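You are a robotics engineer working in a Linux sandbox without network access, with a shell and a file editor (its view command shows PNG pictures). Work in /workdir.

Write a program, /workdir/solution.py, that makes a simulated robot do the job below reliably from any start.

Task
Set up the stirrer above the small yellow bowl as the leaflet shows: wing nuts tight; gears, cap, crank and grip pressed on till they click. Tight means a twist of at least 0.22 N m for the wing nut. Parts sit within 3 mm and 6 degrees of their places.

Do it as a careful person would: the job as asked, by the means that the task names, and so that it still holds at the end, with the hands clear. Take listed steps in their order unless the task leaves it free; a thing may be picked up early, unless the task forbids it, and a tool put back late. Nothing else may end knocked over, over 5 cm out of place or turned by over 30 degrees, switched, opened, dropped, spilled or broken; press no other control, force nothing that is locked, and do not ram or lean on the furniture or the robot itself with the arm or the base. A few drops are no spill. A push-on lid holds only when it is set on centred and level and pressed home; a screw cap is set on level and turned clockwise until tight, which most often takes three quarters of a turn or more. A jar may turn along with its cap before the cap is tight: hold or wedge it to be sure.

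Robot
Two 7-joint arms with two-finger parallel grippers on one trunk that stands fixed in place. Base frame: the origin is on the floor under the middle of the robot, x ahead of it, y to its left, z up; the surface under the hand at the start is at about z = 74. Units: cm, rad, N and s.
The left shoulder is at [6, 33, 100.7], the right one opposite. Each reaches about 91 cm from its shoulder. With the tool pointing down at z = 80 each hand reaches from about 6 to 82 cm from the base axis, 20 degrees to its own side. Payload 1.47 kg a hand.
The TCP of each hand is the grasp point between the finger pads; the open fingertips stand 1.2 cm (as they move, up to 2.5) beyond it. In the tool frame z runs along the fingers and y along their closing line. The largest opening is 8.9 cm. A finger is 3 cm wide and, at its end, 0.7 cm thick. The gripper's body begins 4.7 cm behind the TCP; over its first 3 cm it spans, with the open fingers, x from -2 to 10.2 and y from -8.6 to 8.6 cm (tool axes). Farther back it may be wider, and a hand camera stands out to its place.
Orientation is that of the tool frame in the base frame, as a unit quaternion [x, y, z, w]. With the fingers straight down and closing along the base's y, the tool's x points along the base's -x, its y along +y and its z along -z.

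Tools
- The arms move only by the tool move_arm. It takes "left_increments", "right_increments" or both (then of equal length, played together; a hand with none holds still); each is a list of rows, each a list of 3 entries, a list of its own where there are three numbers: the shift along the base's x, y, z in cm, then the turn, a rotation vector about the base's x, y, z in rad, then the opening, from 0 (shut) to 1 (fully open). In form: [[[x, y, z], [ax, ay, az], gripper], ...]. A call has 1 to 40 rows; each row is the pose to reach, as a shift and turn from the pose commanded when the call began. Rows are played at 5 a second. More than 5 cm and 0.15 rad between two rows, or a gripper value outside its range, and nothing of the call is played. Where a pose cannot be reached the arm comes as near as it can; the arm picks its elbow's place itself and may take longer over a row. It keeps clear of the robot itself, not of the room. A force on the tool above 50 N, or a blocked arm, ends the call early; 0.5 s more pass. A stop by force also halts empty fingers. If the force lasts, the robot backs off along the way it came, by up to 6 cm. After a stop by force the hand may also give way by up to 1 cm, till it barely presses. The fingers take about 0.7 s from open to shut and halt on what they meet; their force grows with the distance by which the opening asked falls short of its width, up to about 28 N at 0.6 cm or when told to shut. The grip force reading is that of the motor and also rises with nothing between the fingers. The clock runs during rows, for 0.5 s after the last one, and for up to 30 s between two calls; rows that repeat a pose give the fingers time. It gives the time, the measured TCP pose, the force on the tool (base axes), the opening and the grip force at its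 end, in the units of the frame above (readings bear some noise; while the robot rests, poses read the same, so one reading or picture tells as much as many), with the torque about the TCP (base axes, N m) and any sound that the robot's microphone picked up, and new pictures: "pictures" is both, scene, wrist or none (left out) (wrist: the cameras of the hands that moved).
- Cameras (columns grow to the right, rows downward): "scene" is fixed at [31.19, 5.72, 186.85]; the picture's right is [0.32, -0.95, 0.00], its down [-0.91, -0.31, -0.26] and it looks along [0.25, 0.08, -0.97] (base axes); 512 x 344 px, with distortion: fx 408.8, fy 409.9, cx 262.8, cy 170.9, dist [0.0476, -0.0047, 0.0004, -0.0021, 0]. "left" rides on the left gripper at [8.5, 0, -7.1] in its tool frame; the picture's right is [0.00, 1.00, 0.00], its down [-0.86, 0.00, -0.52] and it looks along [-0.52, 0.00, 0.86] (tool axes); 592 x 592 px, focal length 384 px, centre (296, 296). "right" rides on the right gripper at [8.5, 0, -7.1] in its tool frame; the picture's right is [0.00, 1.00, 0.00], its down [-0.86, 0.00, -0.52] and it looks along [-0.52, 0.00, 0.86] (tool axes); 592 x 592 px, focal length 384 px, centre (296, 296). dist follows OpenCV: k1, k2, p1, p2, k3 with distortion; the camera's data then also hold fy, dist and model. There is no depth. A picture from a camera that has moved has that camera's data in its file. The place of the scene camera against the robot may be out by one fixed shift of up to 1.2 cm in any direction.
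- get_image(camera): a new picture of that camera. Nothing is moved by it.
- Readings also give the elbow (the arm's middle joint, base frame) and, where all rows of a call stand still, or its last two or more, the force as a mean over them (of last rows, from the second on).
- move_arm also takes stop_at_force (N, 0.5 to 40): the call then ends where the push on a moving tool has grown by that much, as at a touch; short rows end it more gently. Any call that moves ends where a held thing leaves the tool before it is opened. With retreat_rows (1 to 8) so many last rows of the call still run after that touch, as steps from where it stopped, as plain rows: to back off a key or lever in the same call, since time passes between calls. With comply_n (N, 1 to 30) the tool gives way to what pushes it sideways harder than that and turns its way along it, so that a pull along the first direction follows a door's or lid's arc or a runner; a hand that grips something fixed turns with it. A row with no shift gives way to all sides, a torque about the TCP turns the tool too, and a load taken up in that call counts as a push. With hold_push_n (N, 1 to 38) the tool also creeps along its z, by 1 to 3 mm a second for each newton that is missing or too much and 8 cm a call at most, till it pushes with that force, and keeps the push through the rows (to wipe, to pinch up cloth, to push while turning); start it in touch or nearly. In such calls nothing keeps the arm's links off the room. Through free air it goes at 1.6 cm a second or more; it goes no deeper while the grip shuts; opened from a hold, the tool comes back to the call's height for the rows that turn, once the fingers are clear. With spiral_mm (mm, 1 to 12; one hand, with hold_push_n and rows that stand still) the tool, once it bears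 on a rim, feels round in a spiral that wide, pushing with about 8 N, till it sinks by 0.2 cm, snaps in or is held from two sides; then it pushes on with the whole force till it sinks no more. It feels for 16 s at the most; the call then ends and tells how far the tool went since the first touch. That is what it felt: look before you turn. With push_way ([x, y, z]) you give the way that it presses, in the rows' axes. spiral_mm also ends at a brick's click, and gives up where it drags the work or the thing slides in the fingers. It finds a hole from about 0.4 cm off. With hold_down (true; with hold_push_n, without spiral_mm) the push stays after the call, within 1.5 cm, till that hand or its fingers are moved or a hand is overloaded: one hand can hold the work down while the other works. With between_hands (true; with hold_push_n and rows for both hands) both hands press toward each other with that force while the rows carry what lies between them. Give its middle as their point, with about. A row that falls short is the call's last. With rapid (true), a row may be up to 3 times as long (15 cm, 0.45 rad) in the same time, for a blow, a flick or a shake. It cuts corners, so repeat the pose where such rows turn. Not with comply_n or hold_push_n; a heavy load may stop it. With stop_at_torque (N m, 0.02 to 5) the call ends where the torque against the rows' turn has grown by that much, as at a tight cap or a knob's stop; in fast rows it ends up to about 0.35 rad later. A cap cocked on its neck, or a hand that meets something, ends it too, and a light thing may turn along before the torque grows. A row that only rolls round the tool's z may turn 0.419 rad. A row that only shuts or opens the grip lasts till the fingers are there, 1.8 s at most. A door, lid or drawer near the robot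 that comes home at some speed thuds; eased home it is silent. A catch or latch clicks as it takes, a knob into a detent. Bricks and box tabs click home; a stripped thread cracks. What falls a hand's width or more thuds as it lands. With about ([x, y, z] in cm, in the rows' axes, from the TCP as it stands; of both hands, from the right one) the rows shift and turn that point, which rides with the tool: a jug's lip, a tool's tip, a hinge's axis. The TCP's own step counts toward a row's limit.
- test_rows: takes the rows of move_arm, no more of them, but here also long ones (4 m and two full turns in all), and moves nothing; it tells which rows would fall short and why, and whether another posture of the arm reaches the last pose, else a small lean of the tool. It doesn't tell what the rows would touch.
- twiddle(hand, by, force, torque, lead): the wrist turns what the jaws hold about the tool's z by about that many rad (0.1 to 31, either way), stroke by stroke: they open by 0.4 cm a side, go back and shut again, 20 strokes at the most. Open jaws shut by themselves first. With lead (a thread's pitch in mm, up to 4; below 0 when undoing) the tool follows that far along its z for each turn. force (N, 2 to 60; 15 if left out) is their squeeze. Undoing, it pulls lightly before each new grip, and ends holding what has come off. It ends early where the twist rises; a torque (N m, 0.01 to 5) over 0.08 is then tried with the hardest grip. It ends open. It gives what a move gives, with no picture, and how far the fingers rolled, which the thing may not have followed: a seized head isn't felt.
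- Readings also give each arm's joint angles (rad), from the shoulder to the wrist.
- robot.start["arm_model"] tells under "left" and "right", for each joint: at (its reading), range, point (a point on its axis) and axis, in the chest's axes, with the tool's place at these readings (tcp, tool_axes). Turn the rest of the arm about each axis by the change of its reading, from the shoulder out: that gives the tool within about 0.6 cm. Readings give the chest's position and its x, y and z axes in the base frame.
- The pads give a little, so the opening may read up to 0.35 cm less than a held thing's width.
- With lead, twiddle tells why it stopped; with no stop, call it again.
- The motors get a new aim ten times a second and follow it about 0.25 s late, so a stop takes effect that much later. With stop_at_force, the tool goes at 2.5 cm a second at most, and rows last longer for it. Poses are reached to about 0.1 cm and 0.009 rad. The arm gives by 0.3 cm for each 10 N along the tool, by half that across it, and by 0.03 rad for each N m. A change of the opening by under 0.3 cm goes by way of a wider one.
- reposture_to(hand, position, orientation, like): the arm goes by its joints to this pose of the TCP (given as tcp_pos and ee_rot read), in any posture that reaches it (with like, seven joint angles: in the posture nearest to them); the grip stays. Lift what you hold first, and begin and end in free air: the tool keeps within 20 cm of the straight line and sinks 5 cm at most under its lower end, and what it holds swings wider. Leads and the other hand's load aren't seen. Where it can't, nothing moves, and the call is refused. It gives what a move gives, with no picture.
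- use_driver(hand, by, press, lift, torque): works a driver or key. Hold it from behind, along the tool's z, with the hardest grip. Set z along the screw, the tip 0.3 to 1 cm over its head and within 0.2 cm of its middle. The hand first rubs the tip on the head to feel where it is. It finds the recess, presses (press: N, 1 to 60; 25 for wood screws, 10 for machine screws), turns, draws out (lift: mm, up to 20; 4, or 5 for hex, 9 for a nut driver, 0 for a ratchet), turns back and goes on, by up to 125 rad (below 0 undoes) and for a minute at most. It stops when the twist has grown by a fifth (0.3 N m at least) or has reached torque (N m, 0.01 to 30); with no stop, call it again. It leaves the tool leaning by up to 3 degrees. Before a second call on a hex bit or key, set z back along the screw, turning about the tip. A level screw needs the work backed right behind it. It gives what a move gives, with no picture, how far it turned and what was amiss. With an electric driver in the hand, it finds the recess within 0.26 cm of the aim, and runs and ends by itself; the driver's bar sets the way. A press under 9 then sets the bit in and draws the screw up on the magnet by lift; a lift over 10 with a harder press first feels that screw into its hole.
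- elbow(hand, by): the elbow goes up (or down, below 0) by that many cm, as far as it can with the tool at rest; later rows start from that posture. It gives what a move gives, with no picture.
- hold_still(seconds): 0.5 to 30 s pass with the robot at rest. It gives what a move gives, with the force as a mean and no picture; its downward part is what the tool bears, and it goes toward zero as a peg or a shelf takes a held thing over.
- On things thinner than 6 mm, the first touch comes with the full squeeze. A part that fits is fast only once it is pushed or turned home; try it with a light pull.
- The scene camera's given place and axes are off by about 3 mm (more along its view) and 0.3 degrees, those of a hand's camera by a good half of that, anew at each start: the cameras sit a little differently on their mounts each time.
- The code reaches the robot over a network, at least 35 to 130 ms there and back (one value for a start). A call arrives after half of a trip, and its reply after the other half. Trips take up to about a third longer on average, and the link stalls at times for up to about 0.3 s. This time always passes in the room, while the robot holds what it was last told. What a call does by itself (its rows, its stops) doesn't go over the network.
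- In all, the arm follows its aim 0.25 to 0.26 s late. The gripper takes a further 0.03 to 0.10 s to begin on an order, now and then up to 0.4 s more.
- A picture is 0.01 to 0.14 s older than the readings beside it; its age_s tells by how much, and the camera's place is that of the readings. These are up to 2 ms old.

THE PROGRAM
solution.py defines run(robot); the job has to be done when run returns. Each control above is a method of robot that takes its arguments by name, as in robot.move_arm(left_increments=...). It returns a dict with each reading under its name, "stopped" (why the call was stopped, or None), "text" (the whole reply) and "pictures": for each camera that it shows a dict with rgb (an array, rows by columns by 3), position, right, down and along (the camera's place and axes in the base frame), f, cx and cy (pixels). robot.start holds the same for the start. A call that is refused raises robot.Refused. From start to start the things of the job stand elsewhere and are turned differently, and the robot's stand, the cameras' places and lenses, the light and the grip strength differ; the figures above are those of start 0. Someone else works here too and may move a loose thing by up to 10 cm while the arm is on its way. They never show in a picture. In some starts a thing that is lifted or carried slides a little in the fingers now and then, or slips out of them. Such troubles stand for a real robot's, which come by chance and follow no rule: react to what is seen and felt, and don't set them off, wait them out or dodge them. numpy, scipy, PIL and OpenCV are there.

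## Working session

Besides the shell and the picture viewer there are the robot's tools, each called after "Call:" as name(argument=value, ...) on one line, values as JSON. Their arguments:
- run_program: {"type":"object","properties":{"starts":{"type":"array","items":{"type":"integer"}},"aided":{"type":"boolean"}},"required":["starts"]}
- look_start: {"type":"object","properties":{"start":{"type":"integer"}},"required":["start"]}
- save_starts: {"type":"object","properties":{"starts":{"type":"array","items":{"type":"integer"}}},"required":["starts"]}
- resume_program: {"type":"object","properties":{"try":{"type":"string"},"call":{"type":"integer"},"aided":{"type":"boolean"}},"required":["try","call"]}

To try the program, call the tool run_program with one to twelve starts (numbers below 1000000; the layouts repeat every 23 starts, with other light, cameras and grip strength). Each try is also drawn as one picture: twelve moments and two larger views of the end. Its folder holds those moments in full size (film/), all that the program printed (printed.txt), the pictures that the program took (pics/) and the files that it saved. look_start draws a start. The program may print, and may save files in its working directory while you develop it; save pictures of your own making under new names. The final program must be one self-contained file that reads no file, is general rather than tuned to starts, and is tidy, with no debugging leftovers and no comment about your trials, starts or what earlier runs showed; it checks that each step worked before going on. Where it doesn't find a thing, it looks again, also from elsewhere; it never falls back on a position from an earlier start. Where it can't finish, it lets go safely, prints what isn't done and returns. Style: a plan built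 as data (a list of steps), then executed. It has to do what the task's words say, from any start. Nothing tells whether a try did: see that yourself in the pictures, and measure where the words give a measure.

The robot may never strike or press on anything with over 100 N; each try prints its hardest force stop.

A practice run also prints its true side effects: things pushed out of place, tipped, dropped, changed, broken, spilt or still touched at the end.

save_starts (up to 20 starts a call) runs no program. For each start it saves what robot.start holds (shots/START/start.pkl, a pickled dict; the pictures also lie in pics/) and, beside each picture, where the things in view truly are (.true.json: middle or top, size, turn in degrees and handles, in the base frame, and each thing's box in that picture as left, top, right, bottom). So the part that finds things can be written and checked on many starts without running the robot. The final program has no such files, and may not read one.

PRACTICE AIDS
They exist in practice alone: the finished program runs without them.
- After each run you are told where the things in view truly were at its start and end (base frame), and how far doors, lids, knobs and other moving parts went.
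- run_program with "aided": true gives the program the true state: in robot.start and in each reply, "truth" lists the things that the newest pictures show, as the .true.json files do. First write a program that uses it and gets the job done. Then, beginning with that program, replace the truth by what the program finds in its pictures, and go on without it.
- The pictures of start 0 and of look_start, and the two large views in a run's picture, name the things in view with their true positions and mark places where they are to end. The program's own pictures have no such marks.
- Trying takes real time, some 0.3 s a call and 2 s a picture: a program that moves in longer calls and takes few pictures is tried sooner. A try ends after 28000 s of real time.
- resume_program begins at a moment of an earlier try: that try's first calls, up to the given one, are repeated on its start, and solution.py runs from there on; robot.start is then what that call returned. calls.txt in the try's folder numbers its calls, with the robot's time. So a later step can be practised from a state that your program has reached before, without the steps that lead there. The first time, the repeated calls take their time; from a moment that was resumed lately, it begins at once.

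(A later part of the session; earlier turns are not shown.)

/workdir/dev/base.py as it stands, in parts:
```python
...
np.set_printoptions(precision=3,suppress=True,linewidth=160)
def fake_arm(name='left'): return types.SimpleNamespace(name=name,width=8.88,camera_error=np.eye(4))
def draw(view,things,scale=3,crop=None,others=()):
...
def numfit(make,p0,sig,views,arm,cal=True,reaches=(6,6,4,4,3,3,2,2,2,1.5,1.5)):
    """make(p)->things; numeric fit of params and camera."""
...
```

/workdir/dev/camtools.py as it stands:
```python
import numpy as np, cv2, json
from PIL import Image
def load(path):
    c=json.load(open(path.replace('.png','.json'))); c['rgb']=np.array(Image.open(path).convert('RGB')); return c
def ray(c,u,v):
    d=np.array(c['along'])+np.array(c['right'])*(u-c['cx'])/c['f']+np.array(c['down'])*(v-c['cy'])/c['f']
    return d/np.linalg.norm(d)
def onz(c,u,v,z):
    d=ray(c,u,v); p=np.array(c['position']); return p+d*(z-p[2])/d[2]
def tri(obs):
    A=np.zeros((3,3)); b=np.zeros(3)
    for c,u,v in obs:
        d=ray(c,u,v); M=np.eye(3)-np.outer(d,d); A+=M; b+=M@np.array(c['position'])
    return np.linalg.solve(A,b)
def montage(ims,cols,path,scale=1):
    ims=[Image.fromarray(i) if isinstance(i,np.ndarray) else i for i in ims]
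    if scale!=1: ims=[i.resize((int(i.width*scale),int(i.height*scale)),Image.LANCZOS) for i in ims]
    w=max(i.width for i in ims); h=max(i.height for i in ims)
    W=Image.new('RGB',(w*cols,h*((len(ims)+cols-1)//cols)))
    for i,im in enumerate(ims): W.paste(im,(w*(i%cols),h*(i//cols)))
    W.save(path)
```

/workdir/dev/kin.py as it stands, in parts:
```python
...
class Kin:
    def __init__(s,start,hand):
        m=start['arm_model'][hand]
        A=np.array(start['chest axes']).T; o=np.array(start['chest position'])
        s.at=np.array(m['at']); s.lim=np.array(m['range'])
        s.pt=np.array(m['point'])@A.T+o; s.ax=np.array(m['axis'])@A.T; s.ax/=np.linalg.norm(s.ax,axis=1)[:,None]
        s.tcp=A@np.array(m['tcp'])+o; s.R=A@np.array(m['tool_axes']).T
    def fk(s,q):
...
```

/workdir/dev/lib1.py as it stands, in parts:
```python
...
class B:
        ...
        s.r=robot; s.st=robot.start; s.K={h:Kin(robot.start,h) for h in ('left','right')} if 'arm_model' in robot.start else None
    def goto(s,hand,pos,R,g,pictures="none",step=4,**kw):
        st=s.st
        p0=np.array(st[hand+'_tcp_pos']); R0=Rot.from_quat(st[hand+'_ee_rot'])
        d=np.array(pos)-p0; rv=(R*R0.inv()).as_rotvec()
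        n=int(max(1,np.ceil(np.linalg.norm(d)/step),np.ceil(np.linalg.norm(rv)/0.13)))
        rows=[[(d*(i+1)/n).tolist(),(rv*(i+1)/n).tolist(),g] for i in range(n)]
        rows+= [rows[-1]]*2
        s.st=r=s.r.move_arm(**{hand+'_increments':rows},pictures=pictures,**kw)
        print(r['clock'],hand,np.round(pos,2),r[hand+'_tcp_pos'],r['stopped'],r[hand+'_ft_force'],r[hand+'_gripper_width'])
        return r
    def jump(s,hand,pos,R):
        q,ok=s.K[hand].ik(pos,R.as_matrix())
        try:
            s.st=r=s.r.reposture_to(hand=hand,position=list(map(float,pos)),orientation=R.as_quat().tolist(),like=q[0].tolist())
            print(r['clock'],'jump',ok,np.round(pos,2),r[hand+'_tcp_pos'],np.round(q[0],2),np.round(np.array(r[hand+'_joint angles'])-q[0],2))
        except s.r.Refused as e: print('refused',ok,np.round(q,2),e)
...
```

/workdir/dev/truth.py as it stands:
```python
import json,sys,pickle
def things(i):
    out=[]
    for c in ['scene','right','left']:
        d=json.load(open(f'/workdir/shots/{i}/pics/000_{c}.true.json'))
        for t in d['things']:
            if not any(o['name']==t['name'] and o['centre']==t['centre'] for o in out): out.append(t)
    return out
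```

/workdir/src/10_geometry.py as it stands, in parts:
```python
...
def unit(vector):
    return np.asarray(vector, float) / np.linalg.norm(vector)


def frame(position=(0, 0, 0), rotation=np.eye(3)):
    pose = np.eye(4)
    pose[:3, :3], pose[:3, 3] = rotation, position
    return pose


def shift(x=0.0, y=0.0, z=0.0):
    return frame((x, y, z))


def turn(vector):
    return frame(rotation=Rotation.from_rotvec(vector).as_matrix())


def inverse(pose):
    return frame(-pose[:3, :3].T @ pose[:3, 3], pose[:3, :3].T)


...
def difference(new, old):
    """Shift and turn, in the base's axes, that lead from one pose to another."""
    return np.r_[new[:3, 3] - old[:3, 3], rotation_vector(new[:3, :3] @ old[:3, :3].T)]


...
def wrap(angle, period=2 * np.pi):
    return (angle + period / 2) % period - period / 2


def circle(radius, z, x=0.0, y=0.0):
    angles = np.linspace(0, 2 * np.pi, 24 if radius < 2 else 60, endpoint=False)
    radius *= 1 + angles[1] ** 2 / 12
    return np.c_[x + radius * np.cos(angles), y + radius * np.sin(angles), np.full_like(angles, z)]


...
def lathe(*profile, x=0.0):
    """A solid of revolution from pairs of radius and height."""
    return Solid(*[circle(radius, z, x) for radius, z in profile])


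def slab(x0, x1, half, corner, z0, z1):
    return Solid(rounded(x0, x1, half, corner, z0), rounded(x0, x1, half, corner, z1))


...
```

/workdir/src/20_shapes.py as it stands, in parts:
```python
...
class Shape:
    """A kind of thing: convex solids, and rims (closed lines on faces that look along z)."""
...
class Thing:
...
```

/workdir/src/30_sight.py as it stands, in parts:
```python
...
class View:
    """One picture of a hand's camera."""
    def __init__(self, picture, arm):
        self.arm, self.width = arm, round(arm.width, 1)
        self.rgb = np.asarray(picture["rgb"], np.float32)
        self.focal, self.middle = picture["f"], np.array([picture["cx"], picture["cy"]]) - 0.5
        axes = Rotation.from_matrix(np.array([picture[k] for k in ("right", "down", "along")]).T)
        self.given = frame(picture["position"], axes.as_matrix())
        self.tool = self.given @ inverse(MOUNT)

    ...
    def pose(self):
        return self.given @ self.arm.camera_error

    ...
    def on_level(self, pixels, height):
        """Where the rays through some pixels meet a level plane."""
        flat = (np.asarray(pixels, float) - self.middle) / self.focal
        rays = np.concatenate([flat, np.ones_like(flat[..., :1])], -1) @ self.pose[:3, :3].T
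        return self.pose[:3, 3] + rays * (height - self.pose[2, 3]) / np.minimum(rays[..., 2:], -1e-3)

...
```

View /workdir/pics/a.png

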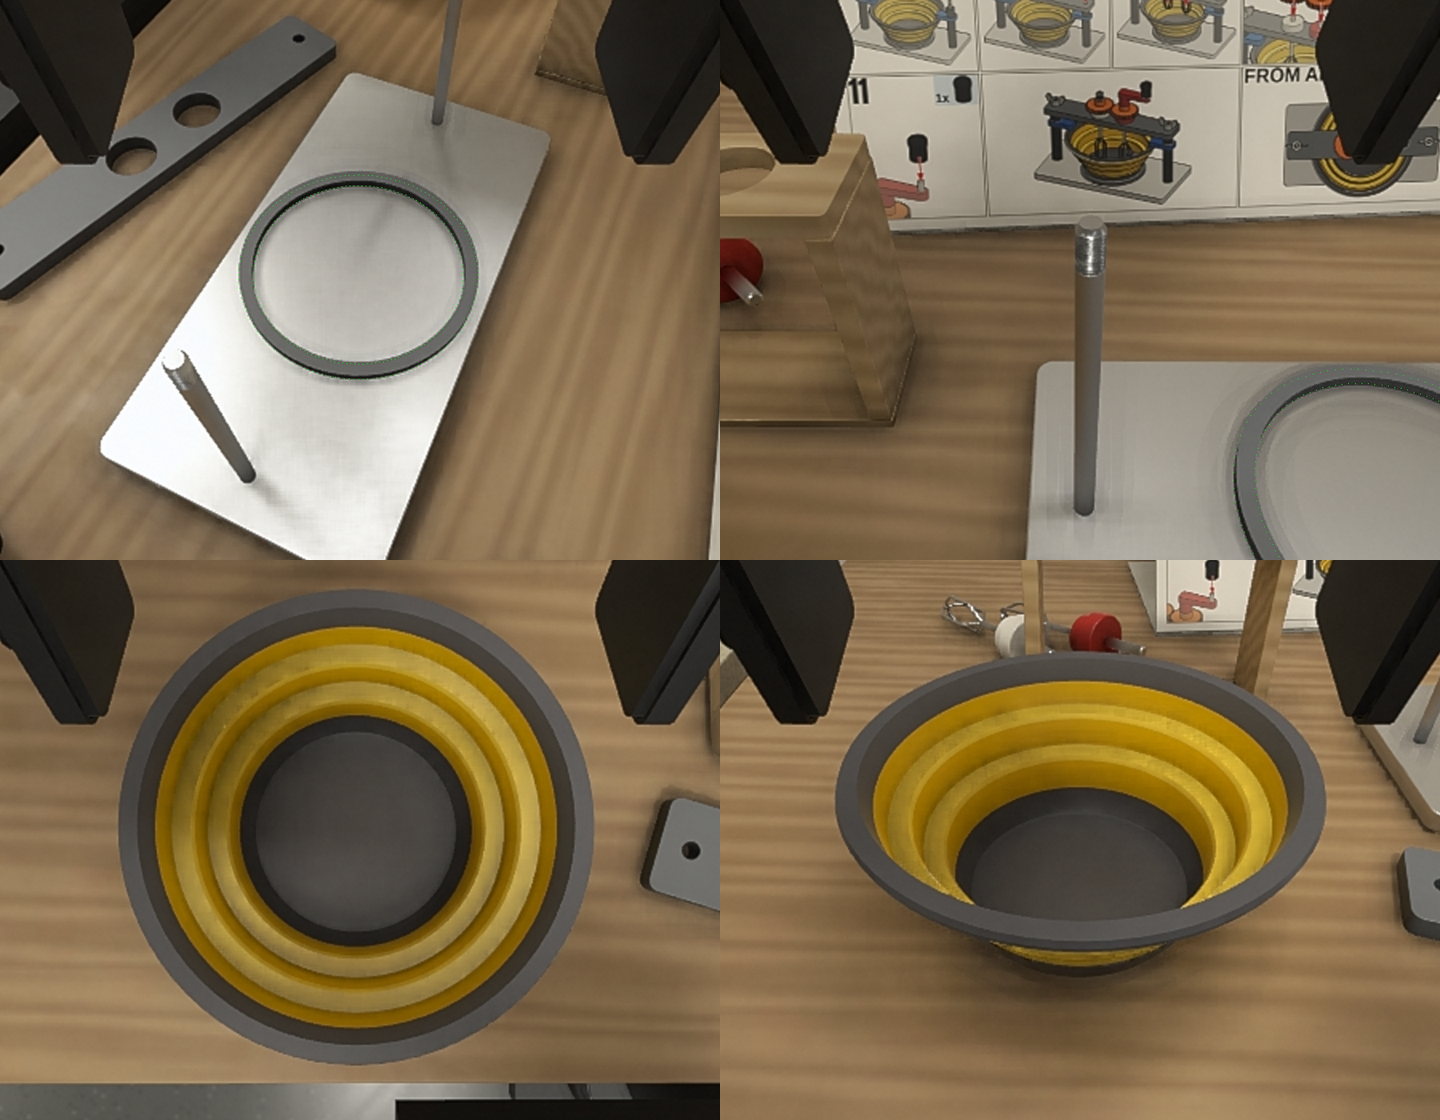

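```bash
cd /workdir; cat > dev/m1b.py <<'E'
s=open('/workdir/dev/m1.py').read().split('p,s=numfit')[0]; exec(s)
d=dict(zip(names,p0)); d.update(rodx=12.8,h1=-2.8,h2=2.8,e1=-12.8,e2=12.8,r1=1.67,r2=1.67,top=1.2,ri=6.0,rz=1.7,Ri=8.75,zl=7.7,y=14.17,by=18.68,wy=48.7)
p0=[d[n] for n in names]
names+=['zi']; p0+=[6.9]
m0=make
def make(p):
    T=m0(p); q=types.SimpleNamespace(**dict(zip(names,p))); T[2].shape.rims=[circle(q.Ri,q.zi)]; return T
p,s=numfit(make,p0,[1e-3 if n in('bt','Z') else .3 for n in names],V,arm,reaches=(4,4,3,3,2,2,2,1.5,1.5))
print(' '.join(f'{n}={a:.3f}' for n,a in zip(names,p)))
T=make(p)
a=draw(V[7],T,3,others=T)[380:980,600:1200]; b=draw(V[10],T,2,others=T)[300:900,150:750]
arm=fake_arm()
V=[View(pickle.load(open(f'runs/006_start8/{n}.pkl','rb')),arm) for n in ['over_r']+[a+b for a in ['gear','nut','crank','clamp','grip','cap'] for b in ('_a','_b')]]
names='gx gy gr gt hr hz gh  cx cy cyaw cl cw cc chx chr  nx ny nyaw nr nz nh  px py pr pz pz2 pr2  kx ky kr kz kz2 kr2 lx ly lr lz lh sx sy'.split()
g0=V[0].on_level([591-106,591-362],76.5)
p0=[29.6,-14.9,2.6,.8,1.05,2.0,.42, 46.1,-14.3,-.122,2.7,1.3,.45,-1.3,.49, 29,-24.9,1.187,.85,1.1,.36, 33.7,-6.7,1.05,3.2,2.5,1.25, 60.1,-11,.75,1.4,1.1,.4, 58.1,-22.4,1.1,8.1,.47,25.2,.9]
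p0[21:23]=g0[:2]
def make(p):
    q=types.SimpleNamespace(**dict(zip(names,p)))
    gear=Shape('g',[lathe((q.gr,0),(q.gr,q.gt)),lathe((q.hr,q.gt),(q.hr,q.hz))],[circle(q.gh,q.hz)])
    cl=Shape('c',[slab(-q.cl,q.cl,q.cw,q.cc,0,1.0)],[circle(q.chr,1.0,q.chx)])
    nut=Shape('n',[lathe((q.nr,0),(q.nr,q.nz))],[circle(q.nh,q.nz)])
    grip=Shape('p',[lathe((q.pr,0),(q.pr,1.7)),lathe((q.pr,1.7),(q.pr2,q.pz2),(q.pr2,q.pz-.3),(q.pr2-.25,q.pz))])
    cap=Shape('k',[lathe((q.kr,0),(q.kr,q.kz2),(q.kr2,q.kz))])
    pil=Shape('l',[lathe((q.lr,0),(q.lr,q.lz))],[circle(q.lh,q.lz)])
    return [Thing(gear,shift(q.gx,q.gy,74)),Thing(cl,shift(q.cx,q.cy,74)@turn(Z*q.cyaw)),Thing(nut,shift(q.nx,q.ny,74)),Thing(grip,shift(q.px,q.py,74)),Thing(cap,shift(q.kx,q.ky,74)),Thing(pil,shift(q.lx,q.ly,74))]
p,s=numfit(make,p0,[.3]*len(p0),V,arm,reaches=(10,10,8,8,6,6,4,4,3,3,2,2,2))
print(' '.join(f'{n}={a:.3f}' for n,a in zip(names,p)))
T=make(p)
ims=[draw(V[i],[T[k]],3,300,T) for i,k in [(2,0),(8,1),(4,2),(10,3),(9,3),(12,4),(11,4),(3,2)]]
montage([np.hstack([a,b]),np.vstack([np.hstack(ims[:4]),np.hstack(ims[4:])])],1,'pics/a.png')
E
python3 dev/m1b.py
```

```text
rms 0.26068415901020947 w 0.5932350670733024 cam [ 0.153 -0.065  0.172  0.141  0.232 -0.112]
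x=44.623 y=14.159 yaw=-1.571 hx=14.940 hy=7.452 corner=0.725 top=1.425 ro=6.854 ri=5.968 rz=1.704 rodx=12.784 rodr=0.386 rodz=15.369 bx=28.267 by=18.689 byaw=-1.872 bl=14.469 bw=2.574 bt=1.201 bc=0.567 h1=-2.797 h2=2.802 r1=1.667 r2=1.665 e1=-12.800 e2=12.807 er=0.484 wx=33.148 wy=48.697 R=10.010 Z=8.200 Ri=8.886 zl=7.585 zi=6.852
rms 0.29484252618017054 w 0.6249052472014837 cam [-0.036 -0.107  0.029 -0.084 -0.001 -0.058]
gx=29.658 gy=-15.021 gr=2.630 gt=0.825 hr=1.093 hz=2.017 gh=0.417 cx=46.221 cy=-14.350 cyaw=-0.118 cl=2.678 cw=1.286 cc=0.468 chx=-1.332 chr=0.465 nx=29.084 ny=-24.968 nyaw=1.187 nr=0.892 nz=1.215 nh=0.427 px=34.524 py=-6.789 pr=1.082 pz=2.926 pz2=1.942 pr2=1.225 kx=60.154 ky=-11.085 kr=0.775 kz=1.376 kz2=1.204 kr2=0.601 lx=58.178 ly=-22.464 lr=1.075 lz=8.134 lh=0.463 sx=25.200 sy=0.900
```

View /workdir/pics/a.png

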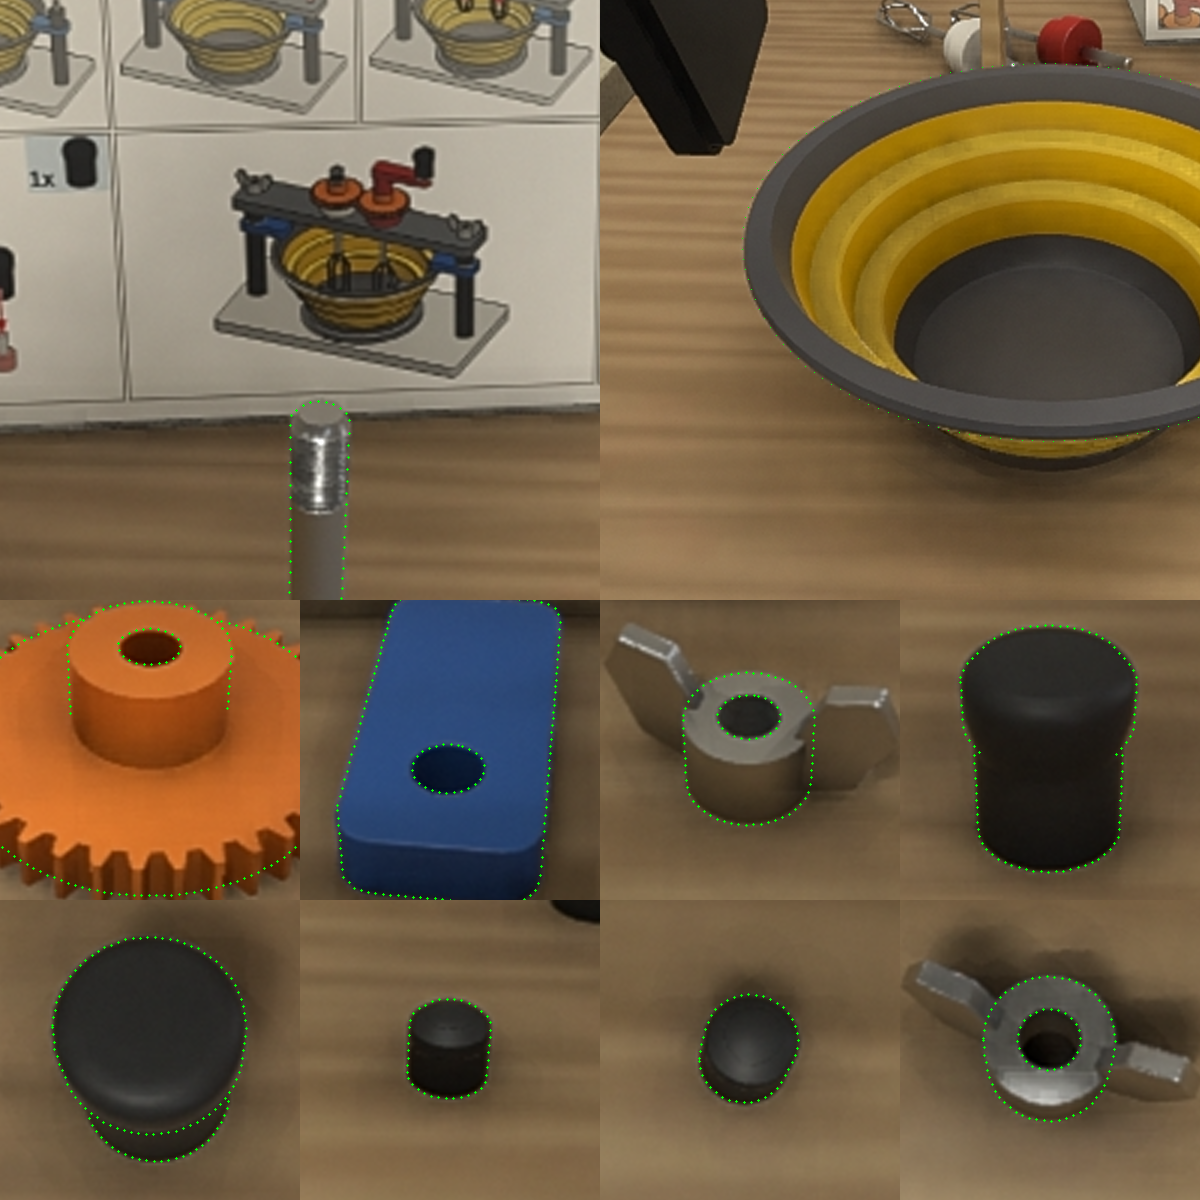

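```bash
cd /workdir; python3 -c "
import sys; sys.path.insert(0,'dev')
from truth import *
import numpy as np, collections
D=collections.defaultdict(list); A=collections.defaultdict(list)
for i in range(23):
    T=things(i); b=np.array([t for t in T if t['name']=='stirrer base'][0]['centre'])
    for t in T:
        k=t['name'] if t['name'] in('small folding bowl','stirrer bridge') else 'beater' if t['name'].endswith('beater') else 'base' if 'base' in t['name'] else 'small'
        D[k].append(np.array(t['centre'])-b); A[k].append(t['centre'])
for k in D: print(k,'rel',np.min(D[k],0)[:2].round(),np.max(D[k],0)[:2].round(),'abs',np.min(A[k],0)[:2].round(),np.max(A[k],0)[:2].round())
a=np.array(A['small']); r=np.hypot(a[:,0]-6,a[:,1]+33); l=np.hypot(a[:,0]-6,a[:,1]-33)
print(len(a),(l<70).mean(),(r<70).mean(),np.sort(np.minimum(r,l))[-8:].round(1),np.sort(r)[:4])
"
cat > src/40_arm.py <<'E'
# ---------------------------------------------------------------- the arms

DOWN = frame(rotation=np.diag([-1.0, 1.0, -1.0]))


def pointing(yaw, pitch=0.0):
    """The tool down, pitched away from its camera, and turned; at yaw 0 the camera is on the -x side."""
    return turn(Z * yaw) @ turn(-Y * pitch) @ DOWN


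class Trouble(Exception):
    """A step did not go as planned; it may be tried again."""


class Chain:
    """An arm's kinematics, for many postures at once."""

    def __init__(self, start, name):
        model = start["arm_model"][name]
        axes, origin = np.array(start["chest axes"]).T, np.array(start["chest position"])
        self.zero, self.limits = np.array(model["at"]), np.array(model["range"])
        self.points = np.array(model["point"]) @ axes.T + origin
        self.axes = np.array([unit(axes @ axis) for axis in model["axis"]])
        self.tool = frame(axes @ model["tcp"] + origin, axes @ np.array(model["tool_axes"]).T)
        self.cross = [np.cross(np.eye(3), axis) for axis in self.axes]

    def forward(self, joints):
        """Tool poses, and the place and axis of each joint."""
        rotation, offset = np.tile(np.eye(3), (len(joints), 1, 1)), np.zeros((len(joints), 3))
        points, axes = [], []
        for point, axis, cross, angle in zip(self.points, self.axes, self.cross, (joints - self.zero).T):
            points.append(rotation @ point + offset)
            axes.append(rotation @ axis)
            angle = angle[:, None, None]
            rotation = rotation @ (np.eye(3) + np.sin(angle) * cross + (1 - np.cos(angle)) * (cross @ cross))
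            offset = points[-1] - rotation @ point
        poses = np.tile(np.eye(4), (len(joints), 1, 1))
        poses[:, :3, :3], poses[:, :3, 3] = rotation, offset
        return poses @ self.tool, np.stack(points, 1), np.stack(axes, 1)

    def solve(self, poses, near=None):
        """Joint angles for tool poses (elbow up, or near given angles), and which poses are in reach."""
        poses = np.reshape(poses, (-1, 4, 4))
        rest = np.tile([0, 0.1, 0, 1.9, 0, 1.3, 0], (len(poses), 1))
        wrist = poses[:, :3, 3] - 24.7 * poses[:, :3, 2] - self.points[0]
        rest[:, 0] = np.arctan2(wrist[:, 1], wrist[:, 0]) * self.axes[0, 2]
        if near is None:
            joints = rest.copy()
            now, _, axes = self.forward(joints)
            left = np.swapaxes(now[:, :3, :3], 1, 2) @ poses[:, :3, :3]
            joints[:, 6] = (np.arctan2(left[:, 1, 0] - left[:, 0, 1], left[:, 0, 0] + left[:, 1, 1])
                            * np.sign((axes[:, 6] * now[:, :3, 2]).sum(1)))
        else:
            joints = np.array(np.broadcast_to(near, rest.shape))
        for count in range(32 if near is None else 16):
            now, points, axes = self.forward(joints)
            spin = Rotation.from_matrix(poses[:, :3, :3] @ np.swapaxes(now[:, :3, :3], 1, 2)).as_rotvec()
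            miss = np.c_[(poses - now)[:, :3, 3] / 30, spin]
            columns = np.concatenate([np.cross(axes, now[:, None, :3, 3] - points) / 30, axes], 2)
            jacobian = np.swapaxes(columns, 1, 2)
            step = (rest - joints) * (0.1, 0, 0.4, 0, 0.15, 0, 0) * (near is None and count < 22)
            wanted = miss[..., None] - jacobian @ step[..., None]
            step += (columns @ np.linalg.solve(jacobian @ columns + 1e-3 * np.eye(6), wanted))[..., 0]
            joints += step / np.maximum(1, np.abs(step).max(1, keepdims=True) / 0.35)
            joints[:, :6] = np.clip(joints[:, :6], self.limits[:6, 0] + 0.1, self.limits[:6, 1] - 0.1)
            joints[:, 3] = np.maximum(joints[:, 3], 0.6)
        if near is None:
            joints[:, 6] = wrap(joints[:, 6])
        return joints, (np.linalg.norm(miss, axis=1) < 2e-3) & (np.abs(joints[:, 6]) < self.limits[6, 1] - 0.12)


class Arm:
    """One arm with its hand and camera: its readings and its plain moves."""

    def __init__(self, robot, name):
        self.robot, self.name = robot, name
        self.chain = Chain(robot.start, name)
        self.camera_error, self.camera_offset = np.eye(4), np.zeros(3)
        self.held, self.grasp = None, None
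        self.note(robot.start)
        self.opening = self.width / FULL_WIDTH
        self.camera_offset = View(robot.start["pictures"][name], self).tool[:3, 3] - self.pose[:3, 3]

    def note(self, reply):
        reading = {key[len(self.name) + 1:]: value for key, value in reply.items() if key.startswith(self.name)}
        self.pose = frame(reading["tcp_pos"], Rotation.from_quat(reading["ee_rot"]).as_matrix())
        self.joints, self.width = np.array(reading["joint angles"]), reading["gripper_width"]
        self.force = np.array(reading.get("mean force", reading["ft_force"]))
        self.torque = np.array(reading["wrist_torque"])
        self.stopped, self.report = reply["stopped"], reply["text"]
        if self.held:
            self.held.pose = self.pose @ inverse(self.grasp)

    def play(self, steps, opening=None, **options):
        """Plays rows, each a shift and a turn from the present pose."""
        self.opening = float(np.clip(self.opening if opening is None else opening, 0, 1))
        rows = [[[float(v) for v in step[:3]], [float(v) for v in step[3:]], self.opening] for step in steps]
        self.note(self.robot.move_arm(**{self.name + "_increments": rows}, **options))

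    def glide(self, goal, pace=3.0, opening=None, rest=1, **options):
        """Goes straight to a pose, by at most pace cm a row, easing in and out."""
        step = difference(goal, self.pose)
        count = int(min(36, max(np.linalg.norm(step[:3]) / pace, np.linalg.norm(step[3:]) / 0.1))) + 1
        shares = np.arange(1, count + 1) / count
        shares -= 0.4 * np.sin(2 * np.pi * shares) / (2 * np.pi)
        self.play(np.outer(np.r_[shares, np.ones(rest)], step), opening, **options)

    def set_width(self, width):
        self.play([np.zeros(6)] * 2, width / FULL_WIDTH)

    def swing(self, goal, joints):
        """Goes to a pose by the joints."""
        orientation = Rotation.from_matrix(goal[:3, :3]).as_quat()
        self.note(self.robot.reposture_to(hand=self.name, position=goal[:3, 3].tolist(),
                                          orientation=orientation.tolist(), like=joints.tolist()))

    def picture(self):
        return View(self.robot.get_image(camera=self.name)["pictures"][self.name], self)


E
sed -i 's/self.given = frame(picture\["position"\], axes.as_matrix())/self.given = frame(np.array(picture["position"]) - arm.camera_offset, axes.as_matrix())/' src/30_sight.py
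sed -i 's/camera_error=np.eye(4))/camera_error=np.eye(4),camera_offset=np.zeros(3))/' dev/base.py
```

```text
base rel [0. 0.] [0. 0.] abs [44. 10.] [66. 31.]
small folding bowl rel [-19.  30.] [-4. 43.] abs [33. 45.] [53. 69.]
stirrer bridge rel [-28.  -6.] [17.  5.] abs [28.  9.] [75. 34.]
beater rel [-22.   2.] [25. 46.] abs [30. 24.] [83. 74.]
small rel [-28. -56.] [24. 13.] abs [ 25. -46.] [79. 30.]
253 0.6758893280632411 0.857707509881423 [73.7 74.  74.1 74.4 75.  75.3 75.4 76.8] [24.3846263  26.87843001 27.05198699 27.11162112]
```

```bash
cd /workdir; cat > dev/x_survey.py <<'E'
import pickle,time
def run(robot):
    t0=time.time()
    arms={n:Arm(robot,n) for n in('left','right')}
    log=[]
    def look(arm,target,dist,yaw0,pitch0,tag,floor=104):
        C=[(abs(wrap(y-yaw0))+3*abs(p-pitch0)+0.05*(d-dist),frame(target)@pointing(y,p)@frame(-MOUNT[:3,3]-MOUNT[:3,2]*d)) for y in np.arange(12)*np.pi/6 for p in(-.5,-.3,-.1,.1) for d in(dist,dist+4,dist+8)]
        C=[c for c in sorted(C,key=lambda c:c[0]) if c[1][2,3]>=floor]
        q,ok=arm.chain.solve([c[1] for c in C])
        for i in np.flatnonzero(ok)[:5]:
            try: arm.swing(C[i][1],q[i]); break
            except robot.Refused as e: print('refused',tag,C[i][1][:3,3].round(),q[i].round(2),str(e)[:100])
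        p=robot.get_image(camera=arm.name)['pictures'][arm.name]
        log.append(dict(p,tag=tag,hand=arm.name,offset=arm.camera_offset))
    T={t['name']:np.array(t['centre']) for t in robot.start['truth']}
    b=T['stirrer base']*[1,1,0]+[0,0,74]
    L,R=arms['left'],arms['right']
    for a in(L,R): a.glide(frame(a.pose[:3,3]*[1,1,0]+[0,0,110],a.pose[:3,:3]))
    R.swing(frame((36,-42,110))@pointing(-.9),R.chain.solve(frame((36,-42,110))@pointing(-.9))[0][0])
    look(L,[55,20,74],48,.5,-.3,'s')
    for d,y,p in[((-12,2,0),np.pi/2,-.3),((12,10,0),np.pi,-.5),((14,38,0),np.pi,-.5),((-10,36,0),-np.pi/2,-.3)]: look(L,b+d,40,y,p,'s')
    for n in('red beater','white beater'): look(L,T[n],24,np.pi,-.5,n,94); L.glide(frame(L.pose[:3,3]*[1,1,0]+[0,0,104],L.pose[:3,:3]))
    L.swing(frame((36,55,110))@pointing(-np.pi/2),L.chain.solve(frame((36,55,110))@pointing(-np.pi/2))[0][0])
    for d,y,p in[((-14,-44,0),-np.pi/2,-.3),((12,-44,0),np.pi,-.5),((12,-18,0),np.pi,-.5),((-14,-18,0),np.pi/2,-.3)]: look(R,b+d,40,y,p,'s')
    pickle.dump(log,open('views.pkl','wb'))
    print(round(t0)%10000,round(time.time()-t0))
E
cat src/*.py dev/x_survey.py > solution.py
```

```text
(no output)
```

Call:
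run_program(starts=[0,1,2,6], aided=true)

```text
start 0: the program ran to its end; ended at 37 s after 28 calls; force stops 0; side effects: none; picture: runs/008_start0/film.png
truly, at the start (base frame, cm): stirrer base middle [66.4, 17.7, 81.7], turned -88.0 degrees; small folding bowl middle [53.0, 51.7, 78.1], turned 80.0 degrees; stirrer bridge middle [52.3, 15.0, 74.6], turned 94.0 degrees; red beater middle [74.4, 59.7, 75.7], turned -103.0 degrees; long pillar middle [59.3, -10.5, 78.1], turned -44.0 degrees; rim clamp middle [44.9, -22.7, 74.5], turned -117.0 degrees; short spacer middle [50.5, -18.4, 75.1], turned 61.0 degrees; white beater middle [82.8, 48.3, 75.7], turned 130.0 degrees; long pillar middle [78.4, -7.3, 78.1], turned -162.0 degrees; rim clamp middle [73.0, -34.3, 74.5], turned 87.0 degrees; short spacer middle [51.4, -13.6, 75.1], turned 2.0 degrees; wing nut middle [61.7, -25.8, 75.1], turned 17.0 degrees; wing nut middle [68.1, -12.7, 75.1], turned 38.0 degrees; beater gear middle [44.0, -12.7, 75.0], turned -99.0 degrees; beater gear middle [48.1, -36.1, 75.0], turned -137.0 degrees; spindle cap middle [63.2, -4.5, 74.7], turned 31.0 degrees
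truly, at the end (base frame, cm): stirrer base middle [66.4, 17.7, 81.7], turned -88.0 degrees; small folding bowl middle [53.0, 51.7, 78.1], turned 80.0 degrees; stirrer bridge middle [52.3, 15.0, 74.6], turned 94.0 degrees; red beater middle [74.4, 59.7, 75.7], turned -103.0 degrees; long pillar middle [59.3, -10.5, 78.1], turned -44.0 degrees; rim clamp middle [44.9, -22.7, 74.5], turned -117.0 degrees; short spacer middle [50.5, -18.4, 75.1], turned 61.0 degrees; white beater middle [82.8, 48.3, 75.7], turned 130.0 degrees; long pillar middle [78.4, -7.3, 78.1], turned -162.0 degrees; rim clamp middle [73.0, -34.3, 74.5], turned 87.0 degrees; short spacer middle [51.4, -13.6, 75.1], turned 2.0 degrees; wing nut middle [61.7, -25.8, 75.1], turned 17.0 degrees; wing nut middle [68.1, -12.7, 75.1], turned 38.0 degrees; beater gear middle [44.0, -12.7, 75.0], turned -99.0 degrees; beater gear middle [48.1, -36.1, 75.0], turned -137.0 degrees; spindle cap middle [63.2, -4.5, 74.7], turned 31.0 degrees
8305 48

start 1: the program ran to its end; ended at 37 s after 28 calls; force stops 0; side effects: none; picture: runs/008_start1/film.png
truly, at the start (base frame, cm): stirrer base middle [62.9, 22.0, 81.7], turned -85.0 degrees; small folding bowl middle [44.5, 55.1, 78.1], turned 139.0 degrees; stirrer bridge middle [34.4, 20.9, 74.6], turned -90.0 degrees; red beater middle [71.0, 51.3, 75.7], turned -91.0 degrees; long pillar middle [72.9, -13.4, 78.1], turned -120.0 degrees; rim clamp middle [71.1, -6.2, 74.5], turned -156.0 degrees; short spacer middle [40.3, -23.9, 75.1], turned -117.0 degrees; white beater middle [46.3, 36.7, 75.7], turned 5.0 degrees; long pillar middle [63.0, -26.8, 75.0], turned -178.0 degrees; rim clamp middle [52.6, 1.0, 74.5],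 turned 70.0 degrees; short spacer middle [41.2, 8.9, 75.1], turned -166.0 degrees; wing nut middle [46.0, 23.0, 75.1], turned 92.0 degrees; wing nut middle [69.8, 1.5, 75.1], turned -70.0 degrees; beater gear middle [47.3, 15.8, 75.0], turned 97.0 degrees; beater gear middle [41.2, 1.0, 75.0], turned 155.0 degrees; spindle cap middle [34.5, -25.6, 74.7], turned -116.0 degrees
truly, at the end (base frame, cm): stirrer base middle [62.9, 22.0, 81.7], turned -85.0 degrees; small folding bowl middle [44.5, 55.1, 78.1], turned 139.0 degrees; stirrer bridge middle [34.4, 20.9, 74.6], turned -90.0 degrees; red beater middle [71.0, 51.3, 75.7], turned -91.0 degrees; long pillar middle [72.9, -13.4, 78.1], turned -120.0 degrees; rim clamp middle [71.1, -6.2, 74.5], turned -156.0 degrees; short spacer middle [40.3, -23.9, 75.1], turned -117.0 degrees; white beater middle [46.3, 36.7, 75.7], turned 5.0 degrees; long pillar middle [63.0, -26.8, 75.0], turned -178.0 degrees; rim clamp middle [52.6, 1.0, 74.5], turned 70.0 degrees; short spacer middle [41.2, 8.9, 75.1], turned -166.0 degrees; wing nut middle [46.0, 23.0, 75.1], turned 92.0 degrees; wing nut middle [69.8, 1.5, 75.1], turned -70.0 degrees; beater gear middle [47.3, 15.8, 75.0], turned 97.0 degrees; beater gear middle [41.2, 1.0, 75.0], turned 155.0 degrees; spindle cap middle [34.5, -25.6, 74.7], turned -116.0 degrees
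8305 51

start 2: the program ran to its end; ended at 38 s after 28 calls; force stops 0; side effects: none; picture: runs/008_start2/film.png
truly, at the start (base frame, cm): stirrer base middle [47.8, 17.7, 81.7], turned -97.0 degrees; small folding bowl middle [37.2, 61.1, 78.1], turned 47.0 degrees; stirrer bridge middle [31.9, 20.8, 74.6], turned 94.0 degrees; red beater middle [58.2, 39.0, 83.1], turned 167.0 degrees; long pillar middle [63.7, -8.5, 78.1], turned 84.0 degrees; rim clamp middle [41.7, -21.0, 74.5], turned -132.0 degrees; short spacer middle [45.1, -10.0, 75.1], turned 109.0 degrees; white beater middle [48.1, 39.6, 75.8], turned 94.0 degrees; long pillar middle [37.3, -13.7, 78.1], turned 67.0 degrees; rim clamp middle [49.8, -21.3, 74.5], turned -71.0 degrees; short spacer middle [63.8, 4.8, 75.1], turned -149.0 degrees; wing nut middle [50.3, -3.4, 75.1], turned -108.0 degrees; wing nut middle [31.4, -20.1, 75.1], turned -132.0 degrees; beater gear middle [30.3, -0.9, 75.0], turned -97.0 degrees; beater gear middle [35.2, -32.5, 75.0], turned -12.0 degrees; stirrer crank middle [64.7, -17.2, 75.6], turned -63.0 degrees
truly, at the end (base frame, cm): stirrer base middle [47.8, 17.7, 81.7], turned -97.0 degrees; small folding bowl middle [37.2, 61.1, 78.1], turned 47.0 degrees; stirrer bridge middle [31.9, 20.8, 74.6], turned 94.0 degrees; red beater middle [58.2, 39.0, 83.1], turned 167.0 degrees; long pillar middle [63.7, -8.5, 78.1], turned 84.0 degrees; rim clamp middle [41.7, -21.0, 74.5], turned -132.0 degrees; short spacer middle [45.1, -10.0, 75.1], turned 109.0 degrees; white beater middle [48.1, 39.6, 75.8], turned 94.0 degrees; long pillar middle [37.3, -13.7, 78.1], turned 67.0 degrees; rim clamp middle [49.8, -21.3, 74.5], turned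 -71.0 degrees; short spacer middle [63.8, 4.8, 75.1], turned -149.0 degrees; wing nut middle [50.3, -3.4, 75.1], turned -108.0 degrees; wing nut middle [31.4, -20.1, 75.1], turned -132.0 degrees; beater gear middle [30.3, -0.9, 75.0], turned -97.0 degrees; beater gear middle [35.2, -32.5, 75.0], turned -12.0 degrees; spindle cap middle [27.7, -26.1, 74.7], turned 19.0 degrees
8307 50

start 6: the program ran to its end; ended at 33 s after 28 calls; force stops 0; side effects: none; picture: runs/008_start6/film.png
truly, at the start (base frame, cm): stirrer base middle [61.0, 17.9, 81.7], turned -82.0 degrees; small folding bowl middle [45.5, 53.5, 78.1], turned 98.0 degrees; stirrer bridge middle [45.1, 15.7, 74.6], turned -82.0 degrees; red beater middle [46.2, 31.2, 75.7], turned 54.0 degrees; long pillar middle [42.8, -27.1, 78.1], turned 59.0 degrees; rim clamp middle [68.5, -17.7, 74.5], turned 130.0 degrees; short spacer middle [72.0, -27.8, 75.1], turned -114.0 degrees; white beater middle [39.1, 30.5, 76.3], turned -101.0 degrees; long pillar middle [34.2, 3.0, 78.1], turned -126.0 degrees; rim clamp middle [48.1, -19.5, 74.5], turned 0.0 degrees; short spacer middle [40.0, -6.2, 75.1], turned 147.0 degrees; wing nut middle [34.8, -23.4, 75.1], turned 15.0 degrees; wing nut middle [36.7, -18.2, 75.1], turned 90.0 degrees; beater gear middle [73.4, -5.3, 75.0], turned -99.0 degrees; beater gear middle [59.9, -34.9, 75.0], turned -17.0 degrees; spindle cap middle [49.8, -6.7, 74.7], turned -27.0 degrees
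truly, at the end (base frame, cm): stirrer base middle [61.0, 17.9, 81.7], turned -82.0 degrees; small folding bowl middle [45.5, 53.5, 78.1], turned 98.0 degrees; stirrer bridge middle [45.1, 15.7, 74.6], turned -82.0 degrees; red beater middle [46.2, 31.2, 75.7], turned 54.0 degrees; long pillar middle [42.8, -27.1, 78.1], turned 59.0 degrees; rim clamp middle [68.5, -17.7, 74.5], turned 130.0 degrees; short spacer middle [72.0, -27.8, 75.1], turned -114.0 degrees; white beater middle [39.1, 30.5, 76.3], turned -101.0 degrees; long pillar middle [34.2, 3.0, 78.1], turned -126.0 degrees; rim clamp middle [48.1, -19.5, 74.5], turned 0.0 degrees; short spacer middle [40.0, -6.2, 75.1], turned 147.0 degrees; wing nut middle [34.8, -23.4, 75.1], turned 15.0 degrees; wing nut middle [36.7, -18.2, 75.1], turned 90.0 degrees; beater gear middle [73.4, -5.3, 75.0], turned -99.0 degrees; beater gear middle [59.9, -34.9, 75.0], turned -17.0 degrees; spindle cap middle [49.8, -6.7, 74.7], turned -27.0 degrees
8311 46
```

```bash
cd /workdir; cat >> dev/base.py <<'E'
def load_views(path):
    arms={}
    out=[]
    for p in pickle.load(open(path,'rb')):
        a=arms.setdefault(p['hand'],fake_arm(p['hand'])); a.camera_offset=p['offset']; a.width=p.get('width',8.88)
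        v=View(p,a); v.tag=p['tag']; out.append(v)
    return out,arms
E
python3 -c "
exec(open('dev/base.py').read())
V,_=load_views('runs/008_start1/views.pkl'); V2,_=load_views('runs/008_start2/views.pkl');V6,_=load_views('runs/008_start6/views.pkl')
montage([v.rgb.astype(np.uint8) for v in V[:5]+V[7:]+V2[5:7]+V6[5:6]],4,'pics/a.png',0.66)
"
```

```text
(no output)
```

View /workdir/pics/a.png

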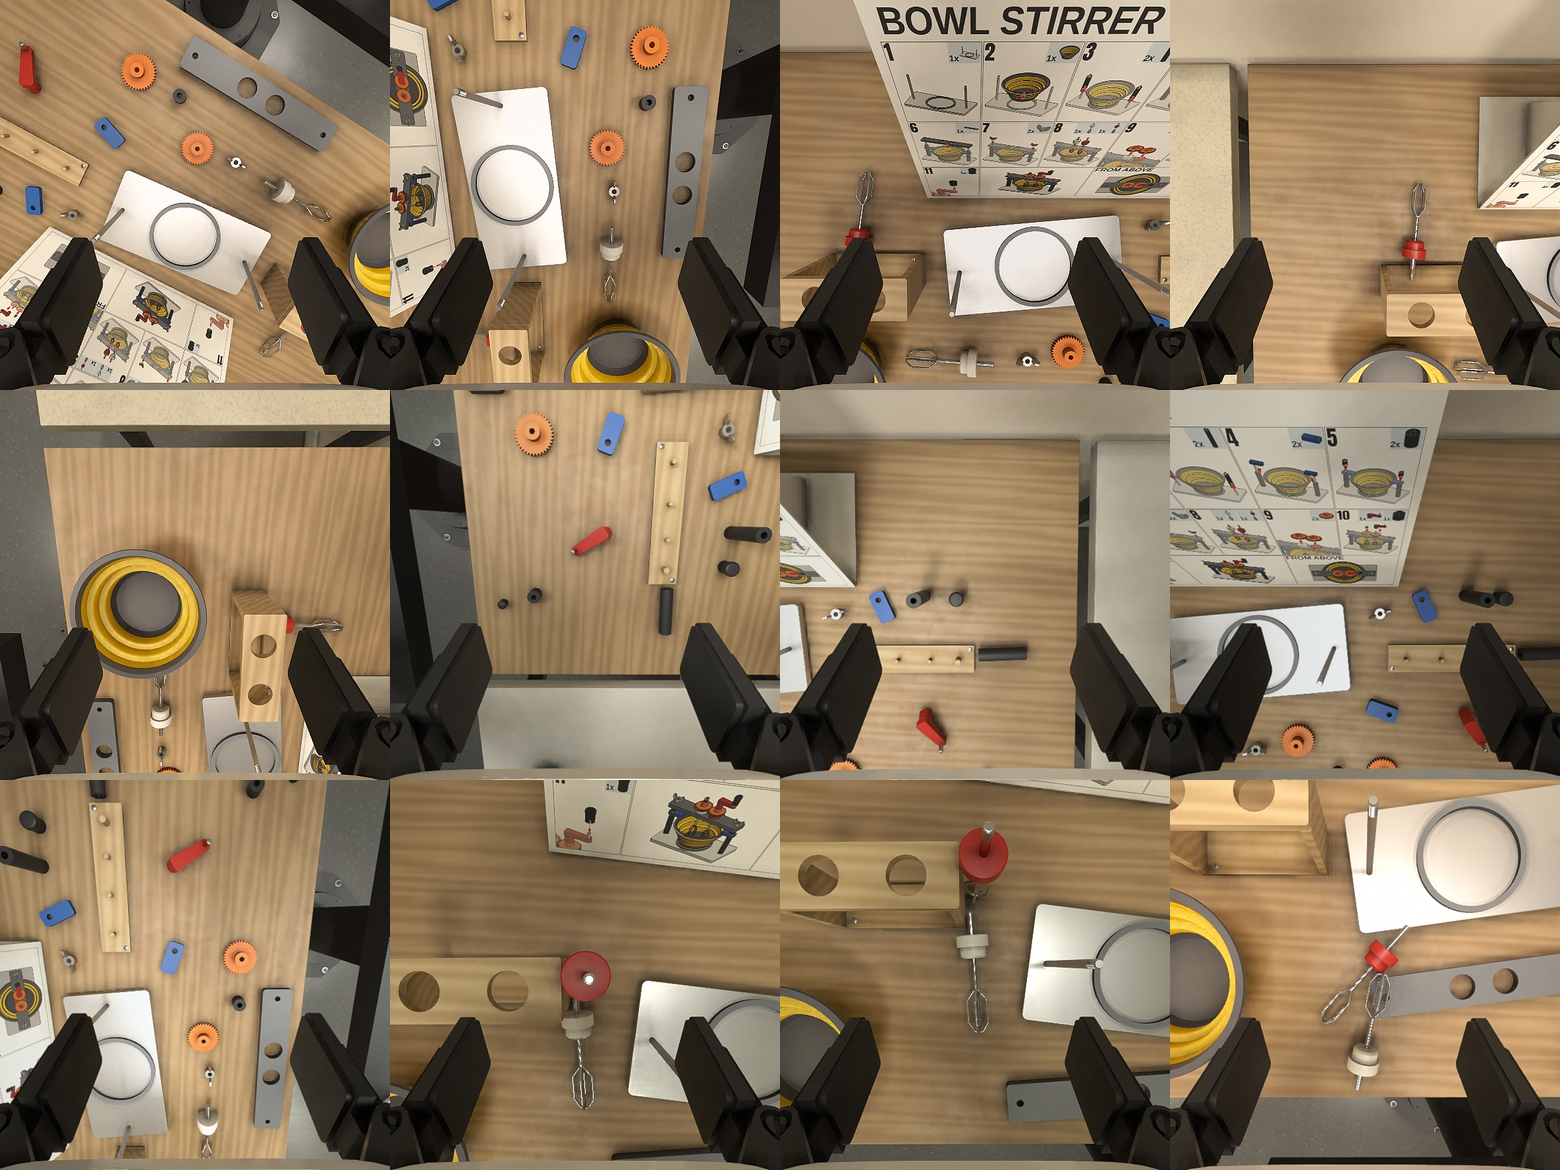

